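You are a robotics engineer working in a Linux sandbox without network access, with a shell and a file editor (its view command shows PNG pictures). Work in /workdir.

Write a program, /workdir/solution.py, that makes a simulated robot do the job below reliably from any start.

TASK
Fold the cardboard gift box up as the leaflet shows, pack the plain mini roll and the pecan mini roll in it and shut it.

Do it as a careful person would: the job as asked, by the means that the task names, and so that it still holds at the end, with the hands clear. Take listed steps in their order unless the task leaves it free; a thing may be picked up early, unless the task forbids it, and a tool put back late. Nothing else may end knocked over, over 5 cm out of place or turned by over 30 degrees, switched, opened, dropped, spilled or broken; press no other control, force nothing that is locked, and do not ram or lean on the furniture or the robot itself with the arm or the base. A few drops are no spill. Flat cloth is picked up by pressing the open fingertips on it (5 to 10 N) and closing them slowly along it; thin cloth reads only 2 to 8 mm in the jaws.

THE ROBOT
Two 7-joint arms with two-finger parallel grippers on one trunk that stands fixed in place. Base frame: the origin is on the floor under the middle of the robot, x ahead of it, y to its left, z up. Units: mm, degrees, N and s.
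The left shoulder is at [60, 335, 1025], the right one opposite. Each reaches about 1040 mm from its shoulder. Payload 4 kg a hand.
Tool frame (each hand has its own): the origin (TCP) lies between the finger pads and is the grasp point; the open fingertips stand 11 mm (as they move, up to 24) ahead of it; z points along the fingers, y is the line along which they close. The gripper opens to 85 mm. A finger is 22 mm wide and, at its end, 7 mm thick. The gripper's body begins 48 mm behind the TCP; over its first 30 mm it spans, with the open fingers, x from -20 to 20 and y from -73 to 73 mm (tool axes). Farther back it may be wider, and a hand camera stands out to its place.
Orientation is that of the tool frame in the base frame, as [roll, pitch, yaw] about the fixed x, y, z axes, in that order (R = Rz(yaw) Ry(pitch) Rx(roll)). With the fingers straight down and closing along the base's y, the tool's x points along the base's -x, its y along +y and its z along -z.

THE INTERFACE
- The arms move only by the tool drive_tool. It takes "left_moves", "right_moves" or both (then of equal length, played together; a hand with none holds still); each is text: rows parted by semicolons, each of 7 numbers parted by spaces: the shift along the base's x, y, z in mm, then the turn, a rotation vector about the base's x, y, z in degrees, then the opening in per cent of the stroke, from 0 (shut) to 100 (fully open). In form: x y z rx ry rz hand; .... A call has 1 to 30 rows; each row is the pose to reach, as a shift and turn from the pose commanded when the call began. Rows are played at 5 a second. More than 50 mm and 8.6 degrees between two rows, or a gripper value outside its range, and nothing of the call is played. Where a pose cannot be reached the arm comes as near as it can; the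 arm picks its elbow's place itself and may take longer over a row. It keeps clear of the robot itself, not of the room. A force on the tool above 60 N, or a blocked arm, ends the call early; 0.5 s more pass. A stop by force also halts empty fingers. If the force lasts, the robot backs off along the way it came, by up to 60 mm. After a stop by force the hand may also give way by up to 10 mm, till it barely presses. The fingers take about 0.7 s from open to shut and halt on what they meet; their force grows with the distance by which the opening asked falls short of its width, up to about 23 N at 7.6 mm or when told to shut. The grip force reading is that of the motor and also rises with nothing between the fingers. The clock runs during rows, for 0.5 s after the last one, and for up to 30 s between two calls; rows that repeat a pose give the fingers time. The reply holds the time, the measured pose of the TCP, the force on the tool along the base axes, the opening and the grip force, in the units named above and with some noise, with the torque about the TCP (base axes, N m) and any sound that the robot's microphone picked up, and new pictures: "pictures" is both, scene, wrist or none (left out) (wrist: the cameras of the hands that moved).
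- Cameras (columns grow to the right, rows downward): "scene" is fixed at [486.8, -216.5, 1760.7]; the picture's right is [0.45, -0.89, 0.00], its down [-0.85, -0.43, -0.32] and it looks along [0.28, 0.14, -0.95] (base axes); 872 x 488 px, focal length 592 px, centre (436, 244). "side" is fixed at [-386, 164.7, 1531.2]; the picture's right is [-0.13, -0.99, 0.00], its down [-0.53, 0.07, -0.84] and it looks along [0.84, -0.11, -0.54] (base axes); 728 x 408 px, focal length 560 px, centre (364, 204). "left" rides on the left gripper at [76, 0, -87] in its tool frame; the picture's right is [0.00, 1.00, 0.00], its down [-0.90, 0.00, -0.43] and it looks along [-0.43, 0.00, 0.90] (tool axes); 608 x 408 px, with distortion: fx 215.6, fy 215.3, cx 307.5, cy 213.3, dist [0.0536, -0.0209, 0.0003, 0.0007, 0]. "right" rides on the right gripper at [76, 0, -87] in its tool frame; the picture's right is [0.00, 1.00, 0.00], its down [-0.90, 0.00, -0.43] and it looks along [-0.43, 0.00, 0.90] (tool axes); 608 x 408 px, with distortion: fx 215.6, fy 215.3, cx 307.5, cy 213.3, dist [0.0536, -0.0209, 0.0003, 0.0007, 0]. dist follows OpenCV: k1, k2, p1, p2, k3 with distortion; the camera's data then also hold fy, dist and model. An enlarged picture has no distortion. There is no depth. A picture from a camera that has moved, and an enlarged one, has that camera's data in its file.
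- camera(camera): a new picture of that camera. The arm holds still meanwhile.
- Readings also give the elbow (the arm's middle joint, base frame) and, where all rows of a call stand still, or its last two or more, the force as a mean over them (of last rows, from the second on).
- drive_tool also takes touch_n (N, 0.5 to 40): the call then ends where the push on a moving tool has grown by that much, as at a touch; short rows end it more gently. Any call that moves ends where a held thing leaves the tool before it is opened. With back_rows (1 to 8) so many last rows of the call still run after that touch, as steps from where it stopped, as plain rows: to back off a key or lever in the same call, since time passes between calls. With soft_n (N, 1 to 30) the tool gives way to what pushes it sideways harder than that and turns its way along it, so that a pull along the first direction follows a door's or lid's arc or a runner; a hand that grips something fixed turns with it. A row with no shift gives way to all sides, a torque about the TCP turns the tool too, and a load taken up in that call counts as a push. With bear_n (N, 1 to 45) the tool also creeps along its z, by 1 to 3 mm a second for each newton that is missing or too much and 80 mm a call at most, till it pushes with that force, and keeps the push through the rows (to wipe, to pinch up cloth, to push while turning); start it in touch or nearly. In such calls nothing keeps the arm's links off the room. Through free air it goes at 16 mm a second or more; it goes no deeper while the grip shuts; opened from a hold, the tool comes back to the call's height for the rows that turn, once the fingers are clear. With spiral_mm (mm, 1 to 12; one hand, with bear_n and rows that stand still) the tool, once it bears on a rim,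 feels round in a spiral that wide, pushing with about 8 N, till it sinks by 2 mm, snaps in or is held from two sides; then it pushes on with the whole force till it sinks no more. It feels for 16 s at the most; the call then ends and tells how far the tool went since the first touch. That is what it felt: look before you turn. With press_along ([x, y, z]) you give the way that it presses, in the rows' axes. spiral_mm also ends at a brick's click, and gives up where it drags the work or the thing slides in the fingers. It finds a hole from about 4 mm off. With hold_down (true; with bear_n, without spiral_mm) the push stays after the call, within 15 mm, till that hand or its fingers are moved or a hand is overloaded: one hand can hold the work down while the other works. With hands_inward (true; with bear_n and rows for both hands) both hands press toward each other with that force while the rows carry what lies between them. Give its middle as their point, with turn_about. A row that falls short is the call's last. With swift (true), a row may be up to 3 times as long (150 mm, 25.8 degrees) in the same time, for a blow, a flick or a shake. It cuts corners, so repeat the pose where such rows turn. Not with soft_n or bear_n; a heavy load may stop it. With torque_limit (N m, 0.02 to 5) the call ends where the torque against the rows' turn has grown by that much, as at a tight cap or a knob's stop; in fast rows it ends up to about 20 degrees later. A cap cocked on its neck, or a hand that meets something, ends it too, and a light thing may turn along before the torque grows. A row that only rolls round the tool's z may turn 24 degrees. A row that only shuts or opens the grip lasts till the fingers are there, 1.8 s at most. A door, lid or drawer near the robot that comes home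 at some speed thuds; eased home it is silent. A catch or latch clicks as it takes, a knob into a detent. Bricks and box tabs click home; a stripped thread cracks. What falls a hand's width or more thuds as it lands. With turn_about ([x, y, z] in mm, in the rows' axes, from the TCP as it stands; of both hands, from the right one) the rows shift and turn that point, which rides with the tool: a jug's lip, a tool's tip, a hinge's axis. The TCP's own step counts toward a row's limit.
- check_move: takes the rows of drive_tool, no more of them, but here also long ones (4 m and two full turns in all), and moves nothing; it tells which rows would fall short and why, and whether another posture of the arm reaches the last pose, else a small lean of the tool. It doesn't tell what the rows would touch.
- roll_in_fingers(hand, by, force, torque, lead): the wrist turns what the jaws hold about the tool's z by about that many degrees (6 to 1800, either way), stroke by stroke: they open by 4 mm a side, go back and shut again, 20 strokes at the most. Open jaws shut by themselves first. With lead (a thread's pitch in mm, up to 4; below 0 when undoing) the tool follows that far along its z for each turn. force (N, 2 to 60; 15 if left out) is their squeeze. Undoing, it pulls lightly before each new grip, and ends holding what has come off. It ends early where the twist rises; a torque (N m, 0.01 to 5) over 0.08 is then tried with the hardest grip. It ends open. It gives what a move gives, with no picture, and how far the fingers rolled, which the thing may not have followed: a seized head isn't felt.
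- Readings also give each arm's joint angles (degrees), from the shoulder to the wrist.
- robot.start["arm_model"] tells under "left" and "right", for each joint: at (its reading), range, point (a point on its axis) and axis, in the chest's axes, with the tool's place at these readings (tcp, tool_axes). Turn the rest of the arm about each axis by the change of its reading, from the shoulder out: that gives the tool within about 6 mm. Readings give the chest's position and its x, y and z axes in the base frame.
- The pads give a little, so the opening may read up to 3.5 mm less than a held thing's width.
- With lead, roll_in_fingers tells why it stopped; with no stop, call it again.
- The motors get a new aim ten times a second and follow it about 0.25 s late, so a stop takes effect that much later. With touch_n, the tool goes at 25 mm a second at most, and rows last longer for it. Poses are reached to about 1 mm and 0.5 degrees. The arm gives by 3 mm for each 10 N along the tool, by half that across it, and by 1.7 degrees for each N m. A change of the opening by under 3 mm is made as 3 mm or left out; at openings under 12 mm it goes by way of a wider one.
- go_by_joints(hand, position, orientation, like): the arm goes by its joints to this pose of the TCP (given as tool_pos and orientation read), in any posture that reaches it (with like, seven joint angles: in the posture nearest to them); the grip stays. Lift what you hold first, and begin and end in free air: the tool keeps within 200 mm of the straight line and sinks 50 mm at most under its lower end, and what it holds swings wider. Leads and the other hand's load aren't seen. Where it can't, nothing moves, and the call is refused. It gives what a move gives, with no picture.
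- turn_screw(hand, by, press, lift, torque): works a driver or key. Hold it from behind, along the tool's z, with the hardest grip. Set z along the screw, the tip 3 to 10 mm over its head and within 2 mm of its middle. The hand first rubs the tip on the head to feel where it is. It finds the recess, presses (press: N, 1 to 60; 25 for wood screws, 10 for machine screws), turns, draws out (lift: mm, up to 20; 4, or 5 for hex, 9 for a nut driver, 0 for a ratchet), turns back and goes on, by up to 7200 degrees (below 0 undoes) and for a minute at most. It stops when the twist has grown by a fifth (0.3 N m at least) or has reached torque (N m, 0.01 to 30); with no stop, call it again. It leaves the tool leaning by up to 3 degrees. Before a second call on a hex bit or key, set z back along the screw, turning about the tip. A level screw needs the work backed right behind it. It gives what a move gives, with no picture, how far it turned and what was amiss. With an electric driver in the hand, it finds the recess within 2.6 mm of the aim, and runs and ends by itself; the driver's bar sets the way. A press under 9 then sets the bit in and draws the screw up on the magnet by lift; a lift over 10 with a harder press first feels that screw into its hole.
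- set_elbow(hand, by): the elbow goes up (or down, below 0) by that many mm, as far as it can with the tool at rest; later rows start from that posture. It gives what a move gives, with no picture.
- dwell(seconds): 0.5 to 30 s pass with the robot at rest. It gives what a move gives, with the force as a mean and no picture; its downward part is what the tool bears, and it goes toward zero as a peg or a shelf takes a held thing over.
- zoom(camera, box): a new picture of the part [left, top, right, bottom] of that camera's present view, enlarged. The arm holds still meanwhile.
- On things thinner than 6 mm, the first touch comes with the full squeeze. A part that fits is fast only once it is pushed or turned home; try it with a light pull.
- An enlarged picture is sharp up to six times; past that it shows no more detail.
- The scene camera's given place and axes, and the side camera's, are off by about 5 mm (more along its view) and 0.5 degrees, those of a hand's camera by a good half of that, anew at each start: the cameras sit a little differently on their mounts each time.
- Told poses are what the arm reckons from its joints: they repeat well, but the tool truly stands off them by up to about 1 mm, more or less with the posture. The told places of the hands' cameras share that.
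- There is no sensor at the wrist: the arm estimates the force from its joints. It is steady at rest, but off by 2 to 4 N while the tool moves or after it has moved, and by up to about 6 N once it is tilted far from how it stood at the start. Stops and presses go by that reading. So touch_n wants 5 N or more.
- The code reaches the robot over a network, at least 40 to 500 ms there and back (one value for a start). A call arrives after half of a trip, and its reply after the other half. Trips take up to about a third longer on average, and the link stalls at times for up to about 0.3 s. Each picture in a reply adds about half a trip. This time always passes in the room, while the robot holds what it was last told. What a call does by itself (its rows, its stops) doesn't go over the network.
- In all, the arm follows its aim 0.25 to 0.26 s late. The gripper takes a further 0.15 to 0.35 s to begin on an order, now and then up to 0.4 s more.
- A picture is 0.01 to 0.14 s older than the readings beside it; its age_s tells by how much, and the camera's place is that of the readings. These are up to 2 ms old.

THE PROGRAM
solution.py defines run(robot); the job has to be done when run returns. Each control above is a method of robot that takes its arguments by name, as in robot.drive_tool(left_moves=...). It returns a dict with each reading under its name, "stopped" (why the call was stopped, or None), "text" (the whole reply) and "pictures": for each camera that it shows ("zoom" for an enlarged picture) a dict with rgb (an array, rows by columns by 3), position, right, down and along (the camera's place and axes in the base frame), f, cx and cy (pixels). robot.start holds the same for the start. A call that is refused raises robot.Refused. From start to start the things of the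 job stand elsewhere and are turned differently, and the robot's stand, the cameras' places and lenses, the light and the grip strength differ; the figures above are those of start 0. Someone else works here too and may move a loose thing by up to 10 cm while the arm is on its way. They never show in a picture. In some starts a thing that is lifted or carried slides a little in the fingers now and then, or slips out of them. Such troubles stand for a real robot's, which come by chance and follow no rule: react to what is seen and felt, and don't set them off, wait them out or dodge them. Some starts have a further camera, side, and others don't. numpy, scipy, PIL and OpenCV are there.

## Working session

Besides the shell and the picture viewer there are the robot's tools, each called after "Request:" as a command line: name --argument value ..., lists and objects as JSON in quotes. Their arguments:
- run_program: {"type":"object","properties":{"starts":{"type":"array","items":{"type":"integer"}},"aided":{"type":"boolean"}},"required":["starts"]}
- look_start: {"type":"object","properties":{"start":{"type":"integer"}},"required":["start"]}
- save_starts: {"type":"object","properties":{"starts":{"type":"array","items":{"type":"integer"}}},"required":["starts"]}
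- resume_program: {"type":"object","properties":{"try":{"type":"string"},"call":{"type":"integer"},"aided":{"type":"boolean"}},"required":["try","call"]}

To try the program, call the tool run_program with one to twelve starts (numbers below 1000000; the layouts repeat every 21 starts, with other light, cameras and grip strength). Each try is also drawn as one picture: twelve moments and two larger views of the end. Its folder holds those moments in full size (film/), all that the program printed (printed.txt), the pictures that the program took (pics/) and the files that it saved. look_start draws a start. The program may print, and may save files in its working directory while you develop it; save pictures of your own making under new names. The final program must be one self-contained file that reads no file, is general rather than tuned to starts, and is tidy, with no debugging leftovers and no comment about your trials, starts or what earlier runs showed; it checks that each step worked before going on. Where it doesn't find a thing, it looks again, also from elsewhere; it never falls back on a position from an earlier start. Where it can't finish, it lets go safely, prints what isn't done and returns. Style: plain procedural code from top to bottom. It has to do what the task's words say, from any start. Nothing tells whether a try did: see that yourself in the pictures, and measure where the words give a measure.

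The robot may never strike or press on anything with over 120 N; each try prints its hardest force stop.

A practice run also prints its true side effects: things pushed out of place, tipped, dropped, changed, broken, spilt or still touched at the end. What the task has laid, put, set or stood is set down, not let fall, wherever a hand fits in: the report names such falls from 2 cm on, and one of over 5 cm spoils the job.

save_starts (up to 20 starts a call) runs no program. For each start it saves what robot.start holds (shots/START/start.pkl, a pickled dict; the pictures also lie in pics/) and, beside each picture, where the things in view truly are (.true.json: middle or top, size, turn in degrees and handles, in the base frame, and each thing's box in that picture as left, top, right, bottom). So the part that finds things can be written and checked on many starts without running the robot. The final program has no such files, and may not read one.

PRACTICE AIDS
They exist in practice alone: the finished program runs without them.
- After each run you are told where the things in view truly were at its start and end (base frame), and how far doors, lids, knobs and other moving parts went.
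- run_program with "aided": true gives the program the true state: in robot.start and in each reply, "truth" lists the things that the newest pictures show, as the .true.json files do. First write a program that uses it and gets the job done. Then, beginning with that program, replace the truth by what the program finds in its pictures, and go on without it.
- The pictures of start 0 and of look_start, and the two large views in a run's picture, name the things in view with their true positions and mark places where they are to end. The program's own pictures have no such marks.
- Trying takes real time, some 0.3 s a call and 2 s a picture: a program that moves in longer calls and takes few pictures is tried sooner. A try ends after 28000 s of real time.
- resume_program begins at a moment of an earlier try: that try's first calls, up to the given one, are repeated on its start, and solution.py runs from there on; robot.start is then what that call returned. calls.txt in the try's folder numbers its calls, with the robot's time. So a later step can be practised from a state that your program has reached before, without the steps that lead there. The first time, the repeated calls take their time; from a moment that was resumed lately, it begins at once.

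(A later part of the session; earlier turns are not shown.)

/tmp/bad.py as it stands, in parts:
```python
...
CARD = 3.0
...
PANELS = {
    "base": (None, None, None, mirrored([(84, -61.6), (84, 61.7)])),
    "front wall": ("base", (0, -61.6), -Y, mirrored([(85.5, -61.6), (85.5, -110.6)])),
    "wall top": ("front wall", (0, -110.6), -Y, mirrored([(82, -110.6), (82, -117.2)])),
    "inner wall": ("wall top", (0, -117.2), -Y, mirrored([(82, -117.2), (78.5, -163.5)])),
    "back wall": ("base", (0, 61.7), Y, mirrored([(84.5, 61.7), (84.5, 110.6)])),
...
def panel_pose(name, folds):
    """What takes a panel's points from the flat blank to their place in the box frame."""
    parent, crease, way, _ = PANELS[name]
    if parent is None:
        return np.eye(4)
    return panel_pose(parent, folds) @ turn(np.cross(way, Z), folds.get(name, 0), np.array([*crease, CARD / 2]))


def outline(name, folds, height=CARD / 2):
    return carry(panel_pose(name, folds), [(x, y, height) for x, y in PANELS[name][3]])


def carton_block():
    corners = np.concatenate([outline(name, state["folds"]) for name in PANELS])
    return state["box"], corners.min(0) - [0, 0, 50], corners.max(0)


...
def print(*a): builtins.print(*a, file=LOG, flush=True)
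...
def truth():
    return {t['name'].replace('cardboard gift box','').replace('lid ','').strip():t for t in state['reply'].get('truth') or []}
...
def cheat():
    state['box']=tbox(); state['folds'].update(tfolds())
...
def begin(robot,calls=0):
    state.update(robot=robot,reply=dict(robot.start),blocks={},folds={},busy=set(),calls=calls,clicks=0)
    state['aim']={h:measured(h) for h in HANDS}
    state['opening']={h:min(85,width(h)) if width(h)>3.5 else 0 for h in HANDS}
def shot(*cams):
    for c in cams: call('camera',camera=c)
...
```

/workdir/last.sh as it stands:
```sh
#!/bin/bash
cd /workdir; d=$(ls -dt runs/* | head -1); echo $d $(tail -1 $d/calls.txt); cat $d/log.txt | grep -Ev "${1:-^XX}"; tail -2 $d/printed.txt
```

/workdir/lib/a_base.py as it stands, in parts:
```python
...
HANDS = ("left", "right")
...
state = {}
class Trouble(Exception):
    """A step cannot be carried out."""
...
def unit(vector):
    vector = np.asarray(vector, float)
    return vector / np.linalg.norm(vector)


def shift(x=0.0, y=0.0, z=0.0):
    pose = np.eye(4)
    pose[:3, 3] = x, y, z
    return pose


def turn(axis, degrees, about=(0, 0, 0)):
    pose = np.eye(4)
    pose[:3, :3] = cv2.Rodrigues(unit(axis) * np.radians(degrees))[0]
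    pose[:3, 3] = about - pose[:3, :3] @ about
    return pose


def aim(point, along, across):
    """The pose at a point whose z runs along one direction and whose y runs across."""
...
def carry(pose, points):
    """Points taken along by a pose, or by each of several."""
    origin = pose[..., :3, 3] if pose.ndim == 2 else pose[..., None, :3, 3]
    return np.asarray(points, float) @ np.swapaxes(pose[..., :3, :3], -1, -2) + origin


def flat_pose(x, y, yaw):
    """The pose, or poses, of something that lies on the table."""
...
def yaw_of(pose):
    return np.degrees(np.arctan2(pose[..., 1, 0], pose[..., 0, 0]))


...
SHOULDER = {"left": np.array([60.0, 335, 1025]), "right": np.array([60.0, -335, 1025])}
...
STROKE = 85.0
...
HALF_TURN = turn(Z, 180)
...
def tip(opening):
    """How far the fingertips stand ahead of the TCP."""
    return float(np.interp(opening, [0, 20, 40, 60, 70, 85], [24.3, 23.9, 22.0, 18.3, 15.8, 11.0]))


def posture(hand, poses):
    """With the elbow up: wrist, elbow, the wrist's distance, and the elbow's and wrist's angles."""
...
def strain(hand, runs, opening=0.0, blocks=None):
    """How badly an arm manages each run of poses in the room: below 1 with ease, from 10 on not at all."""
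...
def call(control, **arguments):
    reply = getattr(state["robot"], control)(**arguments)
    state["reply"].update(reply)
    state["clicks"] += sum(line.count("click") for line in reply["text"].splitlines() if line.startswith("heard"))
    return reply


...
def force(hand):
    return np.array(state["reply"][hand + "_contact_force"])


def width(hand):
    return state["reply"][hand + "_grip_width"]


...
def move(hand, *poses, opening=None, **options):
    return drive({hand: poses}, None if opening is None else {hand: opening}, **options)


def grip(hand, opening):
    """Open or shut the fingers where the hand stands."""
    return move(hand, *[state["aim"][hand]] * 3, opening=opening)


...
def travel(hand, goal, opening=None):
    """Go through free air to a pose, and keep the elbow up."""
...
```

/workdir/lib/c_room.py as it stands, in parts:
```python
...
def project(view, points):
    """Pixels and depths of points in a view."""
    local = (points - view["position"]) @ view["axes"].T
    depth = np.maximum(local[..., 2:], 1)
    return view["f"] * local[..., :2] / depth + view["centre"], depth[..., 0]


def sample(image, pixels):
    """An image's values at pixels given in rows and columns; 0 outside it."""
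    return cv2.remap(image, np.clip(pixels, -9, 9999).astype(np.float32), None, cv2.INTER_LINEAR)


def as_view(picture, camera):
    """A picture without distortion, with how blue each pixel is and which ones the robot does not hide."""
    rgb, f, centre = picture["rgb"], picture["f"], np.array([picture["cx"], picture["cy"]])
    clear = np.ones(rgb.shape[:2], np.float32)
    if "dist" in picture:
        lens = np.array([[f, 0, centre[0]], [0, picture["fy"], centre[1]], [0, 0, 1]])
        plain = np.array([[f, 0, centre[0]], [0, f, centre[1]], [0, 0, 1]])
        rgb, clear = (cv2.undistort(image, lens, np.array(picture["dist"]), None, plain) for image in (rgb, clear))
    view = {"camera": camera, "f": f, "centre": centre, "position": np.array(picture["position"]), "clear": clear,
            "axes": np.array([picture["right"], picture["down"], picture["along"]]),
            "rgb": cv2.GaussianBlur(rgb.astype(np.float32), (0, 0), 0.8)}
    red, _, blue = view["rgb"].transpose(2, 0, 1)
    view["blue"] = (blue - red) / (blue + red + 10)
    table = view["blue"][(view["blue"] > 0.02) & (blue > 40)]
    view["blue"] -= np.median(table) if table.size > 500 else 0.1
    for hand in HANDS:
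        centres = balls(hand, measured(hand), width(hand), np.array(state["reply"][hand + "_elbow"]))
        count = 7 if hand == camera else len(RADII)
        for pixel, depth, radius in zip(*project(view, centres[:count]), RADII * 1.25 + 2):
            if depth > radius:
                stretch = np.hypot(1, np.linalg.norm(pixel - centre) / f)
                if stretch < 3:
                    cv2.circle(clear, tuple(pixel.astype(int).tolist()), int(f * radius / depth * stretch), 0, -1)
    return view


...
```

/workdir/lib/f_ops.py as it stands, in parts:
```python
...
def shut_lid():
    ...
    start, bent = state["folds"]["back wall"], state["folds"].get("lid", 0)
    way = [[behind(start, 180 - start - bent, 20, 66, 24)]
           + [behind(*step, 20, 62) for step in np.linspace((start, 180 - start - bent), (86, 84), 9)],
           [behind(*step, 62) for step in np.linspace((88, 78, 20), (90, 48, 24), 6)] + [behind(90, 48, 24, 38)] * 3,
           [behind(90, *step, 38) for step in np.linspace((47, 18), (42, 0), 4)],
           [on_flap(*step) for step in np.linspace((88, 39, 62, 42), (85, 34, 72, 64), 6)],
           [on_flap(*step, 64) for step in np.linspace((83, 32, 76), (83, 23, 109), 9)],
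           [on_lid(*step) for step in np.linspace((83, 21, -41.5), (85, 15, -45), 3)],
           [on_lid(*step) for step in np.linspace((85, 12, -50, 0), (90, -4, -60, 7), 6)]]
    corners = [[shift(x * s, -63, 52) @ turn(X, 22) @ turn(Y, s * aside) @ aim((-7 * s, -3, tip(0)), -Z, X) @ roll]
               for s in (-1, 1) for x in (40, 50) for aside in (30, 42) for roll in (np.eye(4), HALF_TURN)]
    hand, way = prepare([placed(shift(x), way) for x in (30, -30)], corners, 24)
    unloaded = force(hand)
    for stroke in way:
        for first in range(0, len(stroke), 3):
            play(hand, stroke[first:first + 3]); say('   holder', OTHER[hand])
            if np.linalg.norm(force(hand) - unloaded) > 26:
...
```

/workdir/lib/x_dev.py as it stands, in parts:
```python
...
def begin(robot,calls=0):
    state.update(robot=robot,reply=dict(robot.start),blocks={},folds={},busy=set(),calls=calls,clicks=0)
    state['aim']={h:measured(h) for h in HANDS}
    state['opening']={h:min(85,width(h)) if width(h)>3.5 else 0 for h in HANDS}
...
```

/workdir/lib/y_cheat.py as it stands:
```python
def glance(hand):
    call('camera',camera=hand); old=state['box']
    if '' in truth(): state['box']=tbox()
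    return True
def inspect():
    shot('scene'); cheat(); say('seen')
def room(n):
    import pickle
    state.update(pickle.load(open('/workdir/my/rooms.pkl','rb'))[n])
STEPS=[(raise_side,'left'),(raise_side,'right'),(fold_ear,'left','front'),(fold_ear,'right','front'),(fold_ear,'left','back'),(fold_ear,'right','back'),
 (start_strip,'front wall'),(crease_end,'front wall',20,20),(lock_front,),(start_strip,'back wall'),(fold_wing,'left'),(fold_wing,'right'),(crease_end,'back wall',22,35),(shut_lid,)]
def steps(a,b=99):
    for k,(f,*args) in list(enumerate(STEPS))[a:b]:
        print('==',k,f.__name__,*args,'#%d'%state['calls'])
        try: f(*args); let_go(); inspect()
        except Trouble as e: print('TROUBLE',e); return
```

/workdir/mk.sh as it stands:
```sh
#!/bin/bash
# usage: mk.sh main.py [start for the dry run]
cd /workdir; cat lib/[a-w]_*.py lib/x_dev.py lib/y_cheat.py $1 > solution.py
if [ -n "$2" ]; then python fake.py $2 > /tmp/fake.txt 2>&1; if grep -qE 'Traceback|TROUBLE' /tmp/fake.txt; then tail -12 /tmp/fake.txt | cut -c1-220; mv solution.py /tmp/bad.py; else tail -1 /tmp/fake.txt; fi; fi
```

```bash
cd /workdir; sed -i 's/(90, -4, -60, 7)/(90, -2.3, -60, 7)/' lib/f_ops.py; cat > /tmp/r.py <<'E'
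exec(open('/workdir/lib/a_base.py').read())
import json,glob
for n in range(21):
    T={}
    for f in glob.glob(f'/workdir/shots/{n}/**/*.true.json',recursive=True):
        d=json.load(open(f)); d=d if isinstance(d,list) else d.get('things',d)
        for t in d: T[t['name']]=t
    if n==0: print([ (k,v) for k,v in T.items() if 'box' not in k])
    out=[]
    for name in ('plain mini roll','pecan mini roll'):
        if name not in T: out.append('?'); continue
        t=T[name]; R=flat_pose(*t['centre'][:2],t['yaw']); res=[]
        for h in HANDS:
            best=None
            for cross in sorted(range(-60,61,5),key=abs):
                for al in sorted(range(-45,46,5),key=abs):
                    p=R@shift(z=30)@turn(X,cross)@turn(Y,al)@aim((0,0,0),-Z,Y)@shift(z=-8)
                    if posture(h,p)[2]<718: best=(cross,al); break
                if best: break
            res.append(best)
        out.append(str(res))
    print(n,*out)
E
python /tmp/r.py; ls shots/0 shots/0/pics
```

```text
[('plain mini roll', {'name': 'plain mini roll', 'centre': [990.0, -88.0, 767.0], 'size': [125.0, 42.0, 38.0], 'yaw': -110.0, 'tilt': 0, 'foot_top_z': [748.0, 786.0], 'box': [192, 346, 235, 376]}), ('pecan mini roll', {'name': 'pecan mini roll', 'centre': [934.0, -237.0, 767.0], 'size': [125.0, 42.0, 38.0], 'yaw': -110.0, 'tilt': 0, 'foot_top_z': [748.0, 786.0]}), ('leaflet', {'name': 'leaflet', 'centre': [790.0, 267.0, 873.0], 'size': [420.0, 193.0, 265.0], 'yaw': -37.0, 'tilt': 0, 'foot_top_z': [740.0, 1005.0], 'box': [271, 189, 673, 485]})]
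0 [None, (45, 30)] [None, (25, 25)]
1 [(0, -35), (0, 0)] [None, (0, -15)]
2 [(0, -25), (0, -25)] [None, (15, -45)]
3 [None, (0, 25)] [(0, 20), (0, 0)]
4 [(35, -45), (10, -25)] [None, (20, -25)]
5 [(0, 45), (0, 5)] [(0, 15), (0, 0)]
6 [(-60, 20), (-25, 0)] [(-40, 10), (-30, -25)]
7 [None, (15, 40)] [None, (0, 25)]
8 [(5, 45), (0, 10)] [(0, 15), (0, 0)]
9 [None, (0, 10)] [None, (0, 0)]
10 [(-30, -10), (0, -20)] [(-45, -20), (-20, -45)]
11 [None, (0, 0)] [None, (0, 0)]
12 [(45, 30), (0, 40)] [(25, 20), (0, 10)]
13 [(-35, -30), (0, -20)] [None, (-20, -45)]
14 [None, (0, 0)] [None, (0, 0)]
15 [(0, -15), (0, 0)] [None, (0, -15)]
16 [None, (-45, -10)] [(-60, 5), None]
17 [(0, -45), (20, -5)] [None, (25, -20)]
18 [(15, 0), (0, 30)] [(15, 0), (0, 0)]
19 [(0, 35), (0, 0)] [(0, 5), (0, 0)]
20 [(-5, -40), (0, 0)] [(-25, -45), (0, -20)]
shots/0:
pics
start.pkl

shots/0/pics:
000_left.json
000_left.png
000_left.true.json
000_right.json
000_right.png
000_right.true.json
000_scene.json
000_scene.png
000_scene.true.json
000_side.json
000_side.png
000_side.true.json
```

```bash
cd /workdir; cat > src/e30.py <<'E'
def run(robot):
    begin(robot); cheat(); room(11)
    shot('scene'); T=truth(); print({k:v for k,v in T.items() if 'roll' in k})
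    t=T['plain mini roll']; R=flat_pose(*t['centre'][:2],t['yaw']); h='right'
    for k,g in enumerate([R@shift(0,0,170)@aim((0,0,0),-Z,-Y), R@shift(0,0,28)@turn(X,-50)@shift(z=110)@aim((0,0,0),-Z,X), R@shift(-50,0,28)@turn(Y,-45)@shift(z=110)@aim((0,0,0),-Z,Y)]):
        g=min([g,g@HALF_TURN],key=lambda p:strain(h,[p],85))
        print(strain(h,[g],85))
        try: travel(h,g,85)
        except Trouble as e: print(e); continue
        shot(h)
E
./mk.sh src/e30.py
```

```text
(no output)
```

Request:
run_program --starts '[11]' --aided true

```text
start 11: the program ran to its end; ended at 30 s after 16 calls; force stops 0; side effects: none; picture: runs/064_start11/film.png
truly, at the start (base frame, mm): cardboard gift box middle [401.0, -216.0, 741.0], turned 151.0 degrees; plain mini roll middle [403.0, -618.0, 767.0], turned -6.0 degrees; cardboard gift box inside top [401.0, -218.0, 743.0], turned 151.0 degrees; pecan mini roll middle [562.0, -635.0, 767.0], turned -6.0 degrees; narrow serving board middle [483.0, -626.0, 744.0], turned -96.0 degrees; cardboard gift box left lid wing middle [406.0, -412.0, 741.0], turned to 0.0 degrees (shut 90.0, open 0.0); cardboard gift box lid flap middle [285.0, -430.0, 741.0], turned to 0.0 degrees (shut 90.0, open 0.0); cardboard gift box lid middle [321.0, -363.0, 741.0], turned to -0.0 degrees (shut 90.0, open 0.0); cardboard gift box inner wall middle [469.0, -92.0, 741.0], turned to -0.0 degrees (shut 90.0, open 0.0); cardboard gift box wall top middle [456.0, -116.0, 741.0], turned to -0.0 degrees (shut 90.0, open 0.0); cardboard gift box front wall middle [443.0, -140.0, 741.0], turned to -0.0 degrees (shut 90.0, open 0.0); cardboard gift box left back ear middle [456.0, -343.0, 741.0], turned to 0.0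 degrees (shut 90.0, open 0.0); cardboard gift box right front ear middle [348.0, -88.0, 741.0], turned to -0.0 degrees (shut 90.0, open 0.0); cardboard gift box left front ear middle [539.0, -191.0, 741.0], turned to -0.0 degrees (shut 90.0, open 0.0); cardboard gift box right side middle [306.0, -164.0, 741.0], turned to 0.0 degrees (shut 90.0, open 0.0); cardboard gift box back wall middle [360.0, -292.0, 741.0], turned to -0.0 degrees (shut 90.0, open 0.0)
truly, at the end (base frame, mm): cardboard gift box middle [401.0, -216.0, 741.0], turned 151.0 degrees; plain mini roll middle [403.0, -618.0, 767.0], turned -6.0 degrees; cardboard gift box inside top [401.0, -218.0, 743.0], turned 151.0 degrees; pecan mini roll middle [562.0, -635.0, 767.0], turned -6.0 degrees; cardboard gift box lid flap middle [285.0, -430.0, 741.0], turned to 0.0 degrees (shut 90.0, open 0.0); narrow serving board middle [483.0, -626.0, 744.0], turned -96.0 degrees; cardboard gift box left lid wing middle [406.0, -412.0, 741.0], turned to 0.0 degrees (shut 90.0, open 0.0); cardboard gift box lid middle [321.0, -363.0, 741.0], turned to -0.0 degrees (shut 90.0, open 0.0); cardboard gift box right lid wing middle [234.0, -319.0, 741.0], turned to 0.0 degrees (shut 90.0, open 0.0); cardboard gift box left back ear middle [456.0, -343.0, 741.0], turned to 0.0 degrees (shut 90.0, open 0.0); cardboard gift box back wall middle [360.0, -292.0, 741.0], turned to -0.0 degrees (shut 90.0, open 0.0); cardboard gift box inner wall middle [469.0, -92.0, 741.0], turned to -0.0 degrees (shut 90.0, open 0.0); cardboard gift box wall top middle [456.0, -116.0, 741.0], turned to -0.0 degrees (shut 90.0, open 0.0); cardboard gift box front wall middle [443.0, -140.0, 741.0], turned to -0.0 degrees (shut 90.0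, open 0.0); cardboard gift box right front ear middle [348.0, -88.0, 741.0], turned to -0.0 degrees (shut 90.0, open 0.0); cardboard gift box left front ear middle [539.0, -191.0, 741.0], turned to -0.0 degrees (shut 90.0, open 0.0)
truly, parts that move: cardboard gift box left lid wing turns from 90 (shut) to 0 (open) degrees: 0 at the start, 0 to 0 on the way, 0 at the end; cardboard gift box lid flap turns from 90 (shut) to 0 (open) degrees: 0 at the start, 0 to 0 on the way, 0 at the end; cardboard gift box lid turns from 90 (shut) to 0 (open) degrees: -0 at the start, -0 to -0 on the way, -0 at the end; cardboard gift box inner wall turns from 90 (shut) to 0 (open) degrees: -0 at the start, -0 to -0 on the way, -0 at the end; cardboard gift box wall top turns from 90 (shut) to 0 (open) degrees: -0 at the start, -0 to -0 on the way, -0 at the end; cardboard gift box front wall turns from 90 (shut) to 0 (open) degrees: -0 at the start, -0 to -0 on the way, -0 at the end; cardboard gift box left back ear turns from 90 (shut) to 0 (open) degrees: 0 at the start, 0 to 0 on the way, 0 at the end; cardboard gift box right front ear turns from 90 (shut) to 0 (open) degrees: -0 at the start, -0 to -0 on the way, -0 at the end
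```

```bash
cd /workdir; ./last.sh | cut -c1-450; d=$(ls -dt runs/* | head -1); ls $d/pics | grep png; python - $d <<'E'
import sys,glob,cv2,numpy as np
F=sorted(glob.glob(sys.argv[1]+'/pics/*right.png'))[-3:]
I=[cv2.imread(f) for f in F]
while len(I)<4: I.append(np.zeros_like(I[0]))
cv2.imwrite('/workdir/my/v2.png',np.vstack([np.hstack(I[:2]),np.hstack(I[2:])]))
E
```

```text
runs/064_start11 16 29.8 s camera
{'plain mini roll': {'name': 'plain mini roll', 'centre': [403.0, -618.0, 767.0], 'size': [125.0, 42.0, 38.0], 'yaw': -6.0, 'tilt': 0, 'foot_top_z': [748.0, 786.0]}, 'pecan mini roll': {'name': 'pecan mini roll', 'centre': [562.0, -635.0, 767.0], 'size': [125.0, 42.0, 38.0], 'yaw': -6.0, 'tilt': 0, 'foot_top_z': [748.0, 786.0]}}
0.0
0.0
10.251657138510051
000_left.png
000_right.png
000_scene.png
000_side.png
001_scene.png
006_right.png
010_right.png
021_right.png
```

View /workdir/my/v2.png

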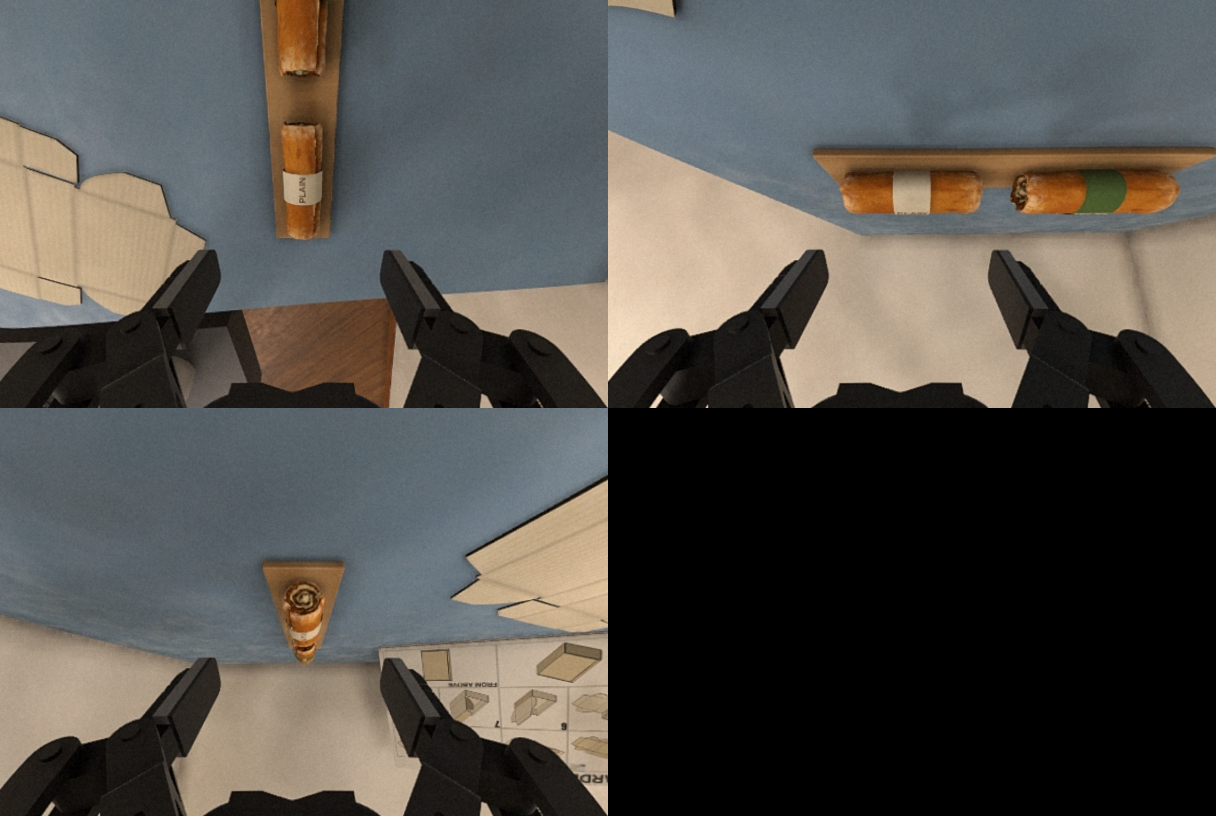

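```bash
cd /workdir; cat > src/e31.py <<'E'
def rl(n):
    t=truth().get(n+' mini roll'); return t and (t['centre'],t['yaw'],t['tilt'],t['foot_top_z'],{k:v for k,v in t.items() if k not in('name','centre','yaw','tilt','size','box','foot_top_z')})
def run(robot):
    begin(robot); cheat(); room(11)
    shot('scene'); T=truth(); h='right'
    for n,cross,ws in (('plain',0,(44,43,42,41,40,39)),('pecan',-35,(46,44,42,41,40,39))):
        t=T[n+' mini roll']; R=flat_pose(*t['centre'][:2],t['yaw'])
        g=R@shift(0,0,27)@turn(X,cross)@aim((0,0,0),-Z,Y)@shift(z=11-tip(42))
        g=min([g,g@HALF_TURN],key=lambda p:strain(h,[p],60))
        travel(h,shift(z=60)@g@shift(z=-40),60); shot(h); move(h,g@shift(z=-40),g,step=15); print(n,rl(n),force(h))
        for w in ws:
            grip(h,w); a=(width(h),state['reply'][h+'_grip_force'],force(h))
            move(h,shift(z=12)@g,step=4,may_stop=True); call('dwell',seconds=1); b=(width(h),state['reply'][h+'_grip_force'],force(h)); shot(h)
            print(w,a,b,rl(n))
            move(h,g,step=4); grip(h,50)
        shot(h); print('after',rl(n))
        move(h,g@shift(z=-60))
E
./mk.sh src/e31.py
```

```text
(no output)
```

Request:
run_program --starts '[11]' --aided true

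```text
start 11: the program ran to its end; ended at 138 s after 90 calls; force stops 0; side effects: none; picture: runs/065_start11/film.png
truly, at the start (base frame, mm): cardboard gift box middle [401.0, -216.0, 741.0], turned 151.0 degrees; plain mini roll middle [403.0, -618.0, 767.0], turned -6.0 degrees; cardboard gift box inside top [401.0, -218.0, 743.0], turned 151.0 degrees; pecan mini roll middle [562.0, -635.0, 767.0], turned -6.0 degrees; narrow serving board middle [483.0, -626.0, 744.0], turned -96.0 degrees; cardboard gift box left lid wing middle [406.0, -412.0, 741.0], turned to 0.0 degrees (shut 90.0, open 0.0); cardboard gift box lid flap middle [285.0, -430.0, 741.0], turned to 0.0 degrees (shut 90.0, open 0.0); cardboard gift box lid middle [321.0, -363.0, 741.0], turned to -0.0 degrees (shut 90.0, open 0.0); cardboard gift box inner wall middle [469.0, -92.0, 741.0], turned to -0.0 degrees (shut 90.0, open 0.0); cardboard gift box wall top middle [456.0, -116.0, 741.0], turned to -0.0 degrees (shut 90.0, open 0.0); cardboard gift box front wall middle [443.0, -140.0, 741.0], turned to -0.0 degrees (shut 90.0, open 0.0); cardboard gift box left back ear middle [456.0, -343.0, 741.0], turned to 0.0 degrees (shut 90.0, open 0.0); cardboard gift box right front ear middle [348.0, -88.0, 741.0], turned to -0.0 degrees (shut 90.0, open 0.0); cardboard gift box left front ear middle [539.0, -191.0, 741.0], turned to -0.0 degrees (shut 90.0, open 0.0); cardboard gift box right side middle [306.0, -164.0, 741.0], turned to 0.0 degrees (shut 90.0, open 0.0); cardboard gift box back wall middle [360.0, -292.0, 741.0], turned to -0.0 degrees (shut 90.0, open 0.0)
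truly, at the end (base frame, mm): cardboard gift box middle [401.0, -216.0, 741.0], turned 151.0 degrees; plain mini roll middle [404.0, -618.0, 767.0], turned -5.0 degrees; cardboard gift box inside top [401.0, -218.0, 743.0], turned 151.0 degrees; pecan mini roll middle [563.0, -637.0, 767.0], turned -5.0 degrees; narrow serving board middle [484.0, -624.0, 744.0], turned -95.0 degrees; cardboard gift box left lid wing middle [406.0, -412.0, 741.0], turned to 0.0 degrees (shut 90.0, open 0.0); cardboard gift box left back ear middle [456.0, -343.0, 741.0], turned to 0.0 degrees (shut 90.0, open 0.0); cardboard gift box lid flap middle [285.0, -430.0, 741.0], turned to 0.0 degrees (shut 90.0, open 0.0); cardboard gift box inner wall middle [469.0, -92.0, 741.0], turned to -0.0 degrees (shut 90.0, open 0.0); cardboard gift box wall top middle [456.0, -116.0, 741.0], turned to -0.0 degrees (shut 90.0, open 0.0); cardboard gift box left side middle [497.0, -268.0, 741.0], turned to 0.0 degrees (shut 90.0, open 0.0); cardboard gift box front wall middle [443.0, -140.0, 741.0], turned to -0.0 degrees (shut 90.0, open 0.0); cardboard gift box lid middle [321.0, -363.0, 741.0], turned to -0.0 degrees (shut 90.0, open 0.0); cardboard gift box right front ear middle [348.0, -88.0, 741.0], turned to -0.0 degrees (shut 90.0, open 0.0); leaflet middle [702.0, -252.0, 873.0], turned -75.0 degrees; cardboard gift box left front ear middle [539.0, -191.0, 741.0], turned to -0.0 degrees (shut 90.0, open 0.0)
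truly, parts that move: cardboard gift box left lid wing turns from 90 (shut) to 0 (open) degrees: 0 at the start, 0 to 0 on the way, 0 at the end; cardboard gift box lid flap turns from 90 (shut) to 0 (open) degrees: 0 at the start, 0 to 0 on the way, 0 at the end; cardboard gift box lid turns from 90 (shut) to 0 (open) degrees: -0 at the start, -0 to -0 on the way, -0 at the end; cardboard gift box inner wall turns from 90 (shut) to 0 (open) degrees: -0 at the start, -0 to -0 on the way, -0 at the end; cardboard gift box wall top turns from 90 (shut) to 0 (open) degrees: -0 at the start, -0 to -0 on the way, -0 at the end; cardboard gift box front wall turns from 90 (shut) to 0 (open) degrees: -0 at the start, -0 to -0 on the way, -0 at the end; cardboard gift box left back ear turns from 90 (shut) to 0 (open) degrees: 0 at the start, 0 to 0 on the way, 0 at the end; cardboard gift box right front ear turns from 90 (shut) to 0 (open) degrees: -0 at the start, -0 to -0 on the way, -0 at the end
```

```bash
cd /workdir; ./last.sh | cut -c1-250 | sed 's/array//g'
```

```text
runs/065_start11 90 138.0 s drive_tool
plain ([403.0, -618.0, 767.0], -6.0, 0, [748.0, 786.0], {}) [ 0.4  0.2 -0.7]
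44 (44.5, 0.2, ([ 0.4,  0. , -1.2])) (44.5, 0.0, ([-0.4, -1. , -1.5])) ([403.0, -618.0, 767.0], -6.0, 0, [748.0, 786.0], {})
43 (43.1, 0.0, ([ 0.8,  0.4, -0.3])) (43.1, 0.1, ([-0.5,  0. , -0.7])) ([403.0, -618.0, 767.0], -6.0, 0, [748.0, 786.0], {})
42 (42.3, 0.1, ([ 1.4,  1.5, -0.5])) (42.3, 0.0, ([ 1.2,  0.1, -2.3])) ([403.0, -618.0, 767.0], -6.0, 0, [748.0, 786.0], {})
41 (41.2, 0.4, ([ 0. ,  0.3, -1. ])) (41.2, 0.1, ([-0.1,  0.4, -3.5])) ([403.0, -618.0, 767.0], -6.0, 0, [748.0, 786.0], {})
    STOP stopped in row 3 (right hand): the held thing left the tool; the commanded pose is now the measured 
40 (40.0, 0.4, ([-1. , -0.9, -0.9])) (40.0, 0.2, ([ 0.2,  1.8, -1.4])) ([403.0, -618.0, 767.0], -6.0, 2, [748.0, 787.0], {})
39 (39.5, 0.5, ([-1.2,  2.8, -0.8])) (39.5, 0.8, ([-2.3,  1.1, -2.7])) ([403.0, -618.0, 768.0], -6.0, 7, [747.0, 789.0], {})
after ([403.0, -619.0, 767.0], -6.0, 0, [748.0, 786.0], {})
pecan ([561.0, -642.0, 767.0], -7.0, 0, [748.0, 786.0], {}) [1.4 2.6 2. ]
46 (47.3, 0.6, ([0.8, 0.3, 2.4])) (45.9, 0.2, ([ 0.8,  2.1, -0.8])) ([561.0, -641.0, 767.0], -6.0, 0, [748.0, 786.0], {})
44 (44.5, 0.1, ([1.8, 1.4, 1.8])) (44.5, 0.0, ([ 2.4,  1.3, -2.1])) ([561.0, -642.0, 768.0], -6.0, 4, [747.0, 788.0], {})
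42 (42.3, 0.1, ([ 1.6,  0.7, -0.1])) (42.3, 0.4, ([ 1.5,  2.5, -3.2])) ([561.0, -642.0, 768.0], -6.0, 8, [747.0, 789.0], {})
41 (40.0, 0.6, ([ 2. ,  2.1, -0.3])) (40.0, 1.3, ([ 1.1,  0.7, -3.3])) ([562.0, -640.0, 774.0], -6.0, 1, [754.0, 793.0], {})
40 (40.3, 0.7, ([ 0.8,  2. , -0.1])) (40.3, 0.6, ([ 1.4,  1.8, -2.7])) ([562.0, -640.0, 774.0], -6.0, 1, [755.0, 793.0], {})
39 (39.5, 0.9, ([ 0.6,  1.5, -0.9])) (39.5, 0.5, ([ 1.7,  0.9, -3.6])) ([562.0, -640.0, 774.0], -6.0, 1, [754.0, 793.0], {})
after ([563.0, -637.0, 767.0], -5.0, 0, [748.0, 786.0], {})
```

```bash
cd /workdir; sed -i "s/(('plain',0,(44,43,42,41,40,39)),('pecan',-35,(46,44,42,41,40,39)))/(('plain',0,(38,37,36,35)),('pecan',0,(39,37,35,33,31,28)))/; s/shift(z=12)@g/shift(z=25)@g/" src/e31.py; ./mk.sh src/e31.py
```

```text
(no output)
```

Request:
run_program --starts '[11]' --aided true

```text
start 11: the program ran to its end; ended at 121 s after 75 calls; force stops 0; side effects: none; picture: runs/066_start11/film.png
truly, at the start (base frame, mm): cardboard gift box middle [401.0, -216.0, 741.0], turned 151.0 degrees; plain mini roll middle [403.0, -618.0, 767.0], turned -6.0 degrees; cardboard gift box inside top [401.0, -218.0, 743.0], turned 151.0 degrees; pecan mini roll middle [562.0, -635.0, 767.0], turned -6.0 degrees; narrow serving board middle [483.0, -626.0, 744.0], turned -96.0 degrees; cardboard gift box left lid wing middle [406.0, -412.0, 741.0], turned to 0.0 degrees (shut 90.0, open 0.0); cardboard gift box lid flap middle [285.0, -430.0, 741.0], turned to 0.0 degrees (shut 90.0, open 0.0); cardboard gift box lid middle [321.0, -363.0, 741.0], turned to -0.0 degrees (shut 90.0, open 0.0); cardboard gift box inner wall middle [469.0, -92.0, 741.0], turned to -0.0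 degrees (shut 90.0, open 0.0); cardboard gift box wall top middle [456.0, -116.0, 741.0], turned to -0.0 degrees (shut 90.0, open 0.0); cardboard gift box front wall middle [443.0, -140.0, 741.0], turned to -0.0 degrees (shut 90.0, open 0.0); cardboard gift box left back ear middle [456.0, -343.0, 741.0], turned to 0.0 degrees (shut 90.0, open 0.0); cardboard gift box right front ear middle [348.0, -88.0, 741.0], turned to -0.0 degrees (shut 90.0, open 0.0); cardboard gift box left front ear middle [539.0, -191.0, 741.0], turned to -0.0 degrees (shut 90.0, open 0.0); cardboard gift box right side middle [306.0, -164.0, 741.0], turned to 0.0 degrees (shut 90.0, open 0.0); cardboard gift box back wall middle [360.0, -292.0, 741.0], turned to -0.0 degrees (shut 90.0, open 0.0)
truly, at the end (base frame, mm): cardboard gift box middle [401.0, -216.0, 741.0], turned 151.0 degrees; plain mini roll middle [403.0, -619.0, 767.0], turned -6.0 degrees; cardboard gift box inside top [401.0, -218.0, 743.0], turned 151.0 degrees; pecan mini roll middle [563.0, -636.0, 767.0], turned -6.0 degrees; narrow serving board middle [483.0, -626.0, 744.0], turned -96.0 degrees; cardboard gift box left lid wing middle [406.0, -412.0, 741.0], turned to 0.0 degrees (shut 90.0, open 0.0); cardboard gift box left back ear middle [456.0, -343.0, 741.0], turned to 0.0 degrees (shut 90.0, open 0.0); cardboard gift box inner wall middle [469.0, -92.0, 741.0], turned to -0.0 degrees (shut 90.0, open 0.0); cardboard gift box wall top middle [456.0, -116.0, 741.0], turned to -0.0 degrees (shut 90.0, open 0.0); cardboard gift box front wall middle [443.0, -140.0, 741.0], turned to -0.0 degrees (shut 90.0, open 0.0); cardboard gift box right front ear middle [348.0, -88.0, 741.0], turned to -0.0 degrees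 (shut 90.0, open 0.0); cardboard gift box lid flap middle [285.0, -430.0, 741.0], turned to 0.0 degrees (shut 90.0, open 0.0); cardboard gift box left front ear middle [539.0, -191.0, 741.0], turned to -0.0 degrees (shut 90.0, open 0.0); cardboard gift box lid middle [321.0, -363.0, 741.0], turned to -0.0 degrees (shut 90.0, open 0.0); cardboard gift box right side middle [306.0, -164.0, 741.0], turned to 0.0 degrees (shut 90.0, open 0.0); cardboard gift box left side middle [497.0, -268.0, 741.0], turned to 0.0 degrees (shut 90.0, open 0.0)
truly, parts that move: cardboard gift box left lid wing turns from 90 (shut) to 0 (open) degrees: 0 at the start, 0 to 0 on the way, 0 at the end; cardboard gift box lid flap turns from 90 (shut) to 0 (open) degrees: 0 at the start, 0 to 0 on the way, 0 at the end; cardboard gift box lid turns from 90 (shut) to 0 (open) degrees: -0 at the start, -0 to -0 on the way, -0 at the end; cardboard gift box inner wall turns from 90 (shut) to 0 (open) degrees: -0 at the start, -0 to -0 on the way, -0 at the end; cardboard gift box wall top turns from 90 (shut) to 0 (open) degrees: -0 at the start, -0 to -0 on the way, -0 at the end; cardboard gift box front wall turns from 90 (shut) to 0 (open) degrees: -0 at the start, -0 to -0 on the way, -0 at the end; cardboard gift box left back ear turns from 90 (shut) to 0 (open) degrees: 0 at the start, 0 to 0 on the way, 0 at the end; cardboard gift box right front ear turns from 90 (shut) to 0 (open) degrees: -0 at the start, -0 to -0 on the way, -0 at the end
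```

```bash
cd /workdir; ./last.sh | cut -c1-250 | sed 's/array//g'
```

```text
runs/066_start11 75 121.3 s drive_tool
plain ([403.0, -618.0, 767.0], -6.0, 0, [748.0, 786.0], {}) [ 0.2  0.7 -1.2]
    STOP stopped in row 7 (right hand): the held thing left the tool; the commanded pose is now the measured 
38 (38.9, 1.2, ([-0.1,  0.6, -0.9])) (38.9, 1.0, ([-0.6,  0.5, -2.9])) ([403.0, -618.0, 783.0], -6.0, 5, [762.0, 804.0], {})
37 (38.1, 2.0, ([-1.3,  1.6, -0.8])) (38.1, 1.5, ([-0.8,  0.9, -3.5])) ([403.0, -618.0, 790.0], -6.0, 1, [770.0, 809.0], {})
36 (37.2, 1.9, ([-0.3,  1.6,  0.8])) (36.7, 2.0, ([-0.9, -0.5, -3.2])) ([403.0, -619.0, 792.0], -6.0, 0, [773.0, 811.0], {})
35 (36.4, 2.8, ([ 0.4,  0.1, -1.2])) (36.4, 3.1, ([-1.9,  0.8, -1.9])) ([403.0, -619.0, 791.0], -6.0, 0, [772.0, 809.0], {})
after ([403.0, -619.0, 767.0], -6.0, 0, [748.0, 786.0], {})
pecan ([562.0, -635.0, 767.0], -6.0, 0, [748.0, 786.0], {}) [ 0.1 -0.1  1. ]
39 (39.5, 0.9, ([ 0.3, -0.2,  0.7])) (39.5, 0.8, ([-0.5,  1. , -2.6])) ([562.0, -636.0, 783.0], -6.0, 9, [761.0, 805.0], {})
37 (37.5, 1.8, ([0.6, 1. , 0.5])) (37.5, 1.5, ([-1.8,  2.2, -2.4])) ([562.0, -636.0, 790.0], -6.0, 1, [770.0, 809.0], {})
35 (36.4, 3.1, ([-1.1,  0.8, -0.8])) (36.1, 3.1, ([-0.1,  0.9, -2.7])) ([562.0, -636.0, 792.0], -6.0, 0, [773.0, 811.0], {})
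33 (35.3, 4.1, ([0.1, 0.3, 1.4])) (35.3, 4.0, ([-0.7, -1. , -3.1])) ([563.0, -636.0, 791.0], -6.0, 0, [772.0, 810.0], {})
31 (33.9, 6.0, ([1.4, 1.3, 1.2])) (33.9, 5.6, ([-1.6,  0.7, -2.8])) ([563.0, -636.0, 791.0], -6.0, 0, [772.0, 810.0], {})
28 (31.6, 7.8, ([ 0.2, -0.2,  0. ])) (31.1, 7.5, ([-1.1,  0. , -3.8])) ([563.0, -636.0, 791.0], -6.0, 0, [772.0, 810.0], {})
after ([563.0, -636.0, 767.0], -6.0, 0, [748.0, 786.0], {})
```

```bash
cd /workdir; python - <<'E'
import json,glob,collections
Z=collections.Counter()
for f in glob.glob('shots/*/pics/*.true.json'):
    d=json.load(open(f)); d=d if isinstance(d,list) else d.get('things',d)
    for t in d:
        if t['name'] in('cardboard gift box','narrow serving board','plain mini roll','pecan mini roll','leaflet'): Z[t['name'],tuple(t['size']),tuple(t['foot_top_z'])]+=1
print(Z); print(sorted(map(int,__import__('os').listdir('shots'))))
E
cat t_room.py; ls -la --time-style=full-iso runs/058_start9 | head -20; ls runs/064_start11/pics | head -20
```

```text
Counter({('cardboard gift box', (168.0, 123.0, 3.0), (740.0, 743.0)): 84, ('plain mini roll', (125.0, 42.0, 38.0), (748.0, 786.0)): 84, ('pecan mini roll', (125.0, 42.0, 38.0), (748.0, 786.0)): 84, ('narrow serving board', (70.0, 320.0, 8.0), (740.0, 748.0)): 24, ('leaflet', (420.0, 193.0, 265.0), (740.0, 1005.0)): 24})
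[0, 1, 2, 3, 4, 5, 6, 7, 8, 9, 10, 11, 12, 13, 14, 15, 16, 17, 18, 19, 20]
import pickle,sys,glob,time
from fake import LAY
exec(''.join(open(f).read() for f in sorted(glob.glob('/workdir/lib/[a-c]_*.py'))))
tiles=[]; rooms={}
for n in range(21):
    s=pickle.load(open(f'/workdir/shots/{n}/start.pkl','rb')); state.clear(); state['reply']=s; t=time.time()
    views=[as_view(p,c) for c,p in s['pictures'].items()]
    ok=map_room(views); B=state['box']; L=state.get('blocks',{}).get(('leaflet',66),[np.eye(4)])[0]
    print(n,ok,(B[:2,3]-LAY[n][:2]).round(),round((yaw_of(B)-LAY[n][2]+180)%360-180,1),'leaf',L[:2,3].round(),round(yaw_of(L)),'%.1fs'%(time.time()-t))
    im=sample(views[0]['rgb'],project(views[0],MAP)[0]).astype(np.uint8).copy()
    if ok:
        rooms[n]={k:state[k] for k in ('free','inside','blocks')}
        im[(state['free']>0)&(state['free']<6)]=(255,0,0); im[abs(state['inside'])<6]=(255,255,0)
        for k,b in state['blocks'].items():
            if k[0]=='wall': im[abs((MAP-b[0][:3,3])@b[0][:3,2])<4]=(255,0,255)
        cv2.polylines(im,[np.rint(cells(carry(L,LEAFLET[[0,2,5,3]]))).astype(np.int32)],True,(0,255,255))
    for name in PANELS: cv2.polylines(im,[np.rint(cells(carry(B,outline(name,{})))).astype(np.int32)],True,(0,255,0))
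    im=im[::-1,::-1][20:,30:400].copy(); cv2.putText(im,str(n),(4,20),0,.7,(255,255,255),2); tiles.append(im)
pickle.dump(rooms,open('/workdir/my/rooms.pkl','wb'))
tiles+=[tiles[0]*0]*4
cv2.imwrite('/workdir/my/v1.png',np.vstack([np.hstack(tiles[i:i+5]) for i in range(0,25,5)])[...,::-1])
total 1284
drwxr-xr-x  4 agent agent    4096 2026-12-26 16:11:38.829200922 +0000 .
drwxr-xr-x 66 agent agent    4096 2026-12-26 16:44:14.041283390 +0000 ..
-rw-r--r--  1 agent agent    7692 1970-01-01 00:00:00.000000000 +0000 calls.txt
drwxr-xr-x  2 agent agent    4096 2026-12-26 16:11:38.817200922 +0000 film
-rw-r--r--  1 agent agent 1230265 1970-01-01 00:00:00.000000000 +0000 film.png
-rw-r--r--  1 agent agent    2657 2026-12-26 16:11:03.373199427 +0000 log.txt
drwxr-xr-x  2 agent agent    4096 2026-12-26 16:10:51.921496548 +0000 pics
-rw-r--r--  1 agent agent       0 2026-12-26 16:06:29.346577020 +0000 printed.txt
-rw-r--r--  1 agent agent   52366 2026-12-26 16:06:29.045037384 +0000 solution.py
000_left.json
000_left.png
000_right.json
000_right.png
000_scene.json
000_scene.png
000_side.json
000_side.png
001_scene.json
001_scene.png
006_right.json
006_right.png
010_right.json
010_right.png
021_right.json
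021_right.png
```

```bash
cd /workdir; cat > lib/d_sight.py <<'E'


# ---------------------------------------------------------------- looking closely

# The line of sight, in the tool frame, about which a hand's camera sees most past the fingers.
SIGHT = aim((76, 0, -87), (-0.16, 0, 1), Y)


def look(camera):
    return as_view(call("camera", camera=camera)["pictures"][camera], camera)


def look_at(point, distance, hands=HANDS, unlike=(), wide=None):
    """View a point with a hand's camera, held otherwise than for some earlier views and with its width one way."""
    options = []
    for hand, lean, spin in itertools.product(hands, (0, 15, 30, 45), range(0, 360, 30)):
        pose = (shift(*point) @ turn(np.cross(Z, SHOULDER[hand] - point), lean) @ turn(Z, spin)
                @ aim((0, 0, distance), -Z, Y) @ np.linalg.inv(SIGHT))
        cost = strain(hand, [pose], STROKE, [*state["blocks"].values(), carton_block()]) + lean / 25
        cost += np.linalg.norm((pose - state["aim"][hand])[:3, 3]) / 600
        cost += 0 if wide is None else 1.5 * (1 - abs(pose[:3, 1] @ wide))
        cost += sum(4 * max(0, 0.3 + view["axes"][0] @ pose[:3, 1]) for view in unlike)
        options.append((cost, hand, pose))
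    for _, hand, pose in sorted(options, key=lambda option: option[0])[:3]:
        try:
            travel(hand, pose, STROKE)
            return look(hand)
        except Trouble:
            continue
    raise Trouble("no camera gets a view of the work")


def corrected(view, error):
    """A view with its camera shifted (mm) and turned (degrees) along its own axes."""
    return {**view, "position": view["position"] + error[:3] @ view["axes"],
            "axes": cv2.Rodrigues(np.radians(error[3:]))[0] @ view["axes"]}


def hulls(view, box, folds):
    """The outline of each panel in a view."""
    corners = [carry(box @ panel_pose(name, folds), [(x, y, z) for x, y in PANELS[name][3] for z in (0, CARD)])
               for name in PANELS]
    return [cv2.convexHull(np.clip(project(view, points)[0], -4000, 4000).astype(np.float32))[:, 0] for points in corners]


def beyond(hull, pixels):
    """How far pixels lie outside a convex outline."""
    sides = np.roll(hull, -1, 0) - hull
    normals = sides[:, ::-1] * (1, -1) / (np.linalg.norm(sides, axis=1, keepdims=True) + 1e-9)
    return (pixels @ normals.T - (hull * normals).sum(1)).max(1)


def edge_points(name):
    """Points along a panel's edges on both its faces, and the way each edge runs."""
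    corners, points, runs = np.array(PANELS[name][3], float), [], []
    for first, second in zip(corners, np.roll(corners, 1, 0)):
        count = max(1, int(np.linalg.norm(second - first) / 5))
        for part, z in itertools.product((np.arange(count) + 0.5) / count, (0, CARD)):
            points.append((*(first + part * (second - first)), z))
            runs.append((*unit(second - first), 0))
    return np.array(points), np.array(runs)


EDGES = {name: edge_points(name) for name in PANELS}
EDGE_OWNERS = np.concatenate([[k] * len(EDGES[name][0]) for k, name in enumerate(PANELS)])


def edges_at(box, folds, onward=0):
    return np.concatenate([carry(box @ panel_pose(name, folds), points + onward * runs)
                           for name, (points, runs) in EDGES.items()])


def match_edges(view, box, folds, reach):
    """For the edge points on the carton's silhouette: their numbers and normals, and where card meets table."""
    (pixels, depths), ahead = project(view, edges_at(box, folds)), project(view, edges_at(box, folds, 1))[0]
    outlines = hulls(view, box, folds)
    normals = (ahead - pixels)[:, ::-1] * (1, -1) / (np.linalg.norm(ahead - pixels, axis=1, keepdims=True) + 1e-9)
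    middles = np.array([hull.mean(0) for hull in outlines])[EDGE_OWNERS]
    normals *= np.sign(((pixels - middles) * normals).sum(1, keepdims=True))
    clearance = np.min([beyond(hull, pixels + gap * normals) - gap for hull in outlines for gap in (1, 4)], 0)
    chosen = np.flatnonzero((clearance > -0.4) & (depths > 40) & (sample(view["clear"], pixels[None])[0] > 0.99))
    if not chosen.size:
        return chosen, normals[chosen], pixels[chosen], np.zeros(0, bool)
    offsets = np.arange(-reach - 3, reach + 3.1, 0.5)
    lines = pixels[chosen, None] + offsets[:, None] * normals[chosen, None]
    blue, clear = sample(view["blue"], lines), sample(view["clear"], lines) > 0.99
    level = np.clip(np.percentile(blue, 20), -0.45, -0.2) / 2
    table, card = (np.cumsum(clear & side, 1) for side in (blue > level, blue <= level))
    steps = (table[:, 12:] - table[:, 6:-6] == 6) & (card[:, 6:-6] - card[:, :-12] == 6)
    nearest = np.where(steps, abs(offsets[6:-6]), np.inf).argmin(1)
    found = pixels[chosen] + (offsets[6:-6][nearest, None] + 0.25) * normals[chosen]
    return chosen, normals[chosen], found, steps.any(1)


def fit_carton(views, box, folds, doubts, reaches=(14, 8, 4, 3), calibrate=False):
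    """Fit the carton's silhouette to views: its pose, the folds that are in doubt by so many degrees and, if asked,
    the errors of the cameras. Gives the pose, the folds and how many edge points agree."""
    cameras = sorted({view["camera"] for view in views}) if calibrate else []
    start = np.r_[box[:2, 3], yaw_of(box), 0, [folds.get(name, 0) for name in doubts], [0] * 6 * len(cameras)]
    spread = np.r_[30, 30, 10, 0.3, list(doubts.values()), [1.5, 1.5, 1.5, 0.15, 0.15, 0.15] * len(cameras)]

    def unpack(values):
        errors = dict(zip(cameras, values[4 + len(doubts):].reshape(-1, 6)))
        return (flat_pose(*values[:3]), {**folds, **dict(zip(doubts, values[4:]))},
                [corrected(view, errors[view["camera"]]) for view in views] if calibrate else views, errors)

    def misses(values, matches):
        box, folds, views, _ = unpack(values)
        points = edges_at(box, folds)
        return np.concatenate([((project(view, points[chosen[good]])[0] - found[good]) * normals[good]).sum(1) + values[3]
                               for view, (chosen, normals, found, good) in zip(views, matches)])

    values = start
    for reach in reaches:
        now = unpack(values)
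        matches = [match_edges(view, *now[:2], reach) for view in now[2]]
        for _ in range(2):
            errors = misses(values, matches)
            slopes = np.column_stack([(misses(values + step, matches) - errors) * 100 for step in np.eye(len(start)) / 100])
            weighted = slopes.T / (1 + (4 * errors / reach) ** 2) / 9
            values = values - np.linalg.solve(weighted @ slopes + np.diag(spread ** -2.0),
                                              weighted @ errors + (values - start) / spread ** 2)
    box, folds, _, errors = unpack(values)
    state["lenses"].update(errors)
    return box, folds, int((abs(misses(values, matches)) < 1.5).sum()), sum(len(match[0]) for match in matches), values[3]
E
python - <<'E'
p='/workdir/lib/c_room.py'; s=open(p).read()
s=s.replace('''    red, _, blue = view["rgb"].transpose(2, 0, 1)
''','''    view = corrected(view, state["lenses"].get(camera, np.zeros(6)))
    red, _, blue = view["rgb"].transpose(2, 0, 1)
''')
open(p,'w').write(s)
p='/workdir/lib/x_dev.py'; s=open(p).read()
s=s.replace("calls=calls,clicks=0)","calls=calls,clicks=0,lenses={})")
s+='''
import pickle
_as_view=as_view
def as_view(picture,camera):
    v=_as_view(picture,camera)
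    if state.get('record'):
        r={k:x for k,x in state['reply'].items() if k not in('pictures','truth','text')}
        p={**picture,'rgb':cv2.imencode('.png',picture['rgb'])[1]}
        pickle.dump(dict(picture=p,camera=camera,reply=r,truth=truth(),box=state.get('box'),folds=dict(state['folds']),tag=state.get('tag'),lenses=dict(state['lenses']),load=state.get('load')),open('v%04d_%s.pkl'%(state['calls'],camera),'wb'))
    return v
'''
open(p,'w').write(s)
E
sed -n 1,12p lib/y_cheat.py >/dev/null; grep -n "lenses" t_room.py || sed -i "s/state\['reply'\]=s;/state['reply']=s; state['lenses']={};/; s/\[a-c\]_/[a-d]_/" t_room.py
```

```text
(no output)
```

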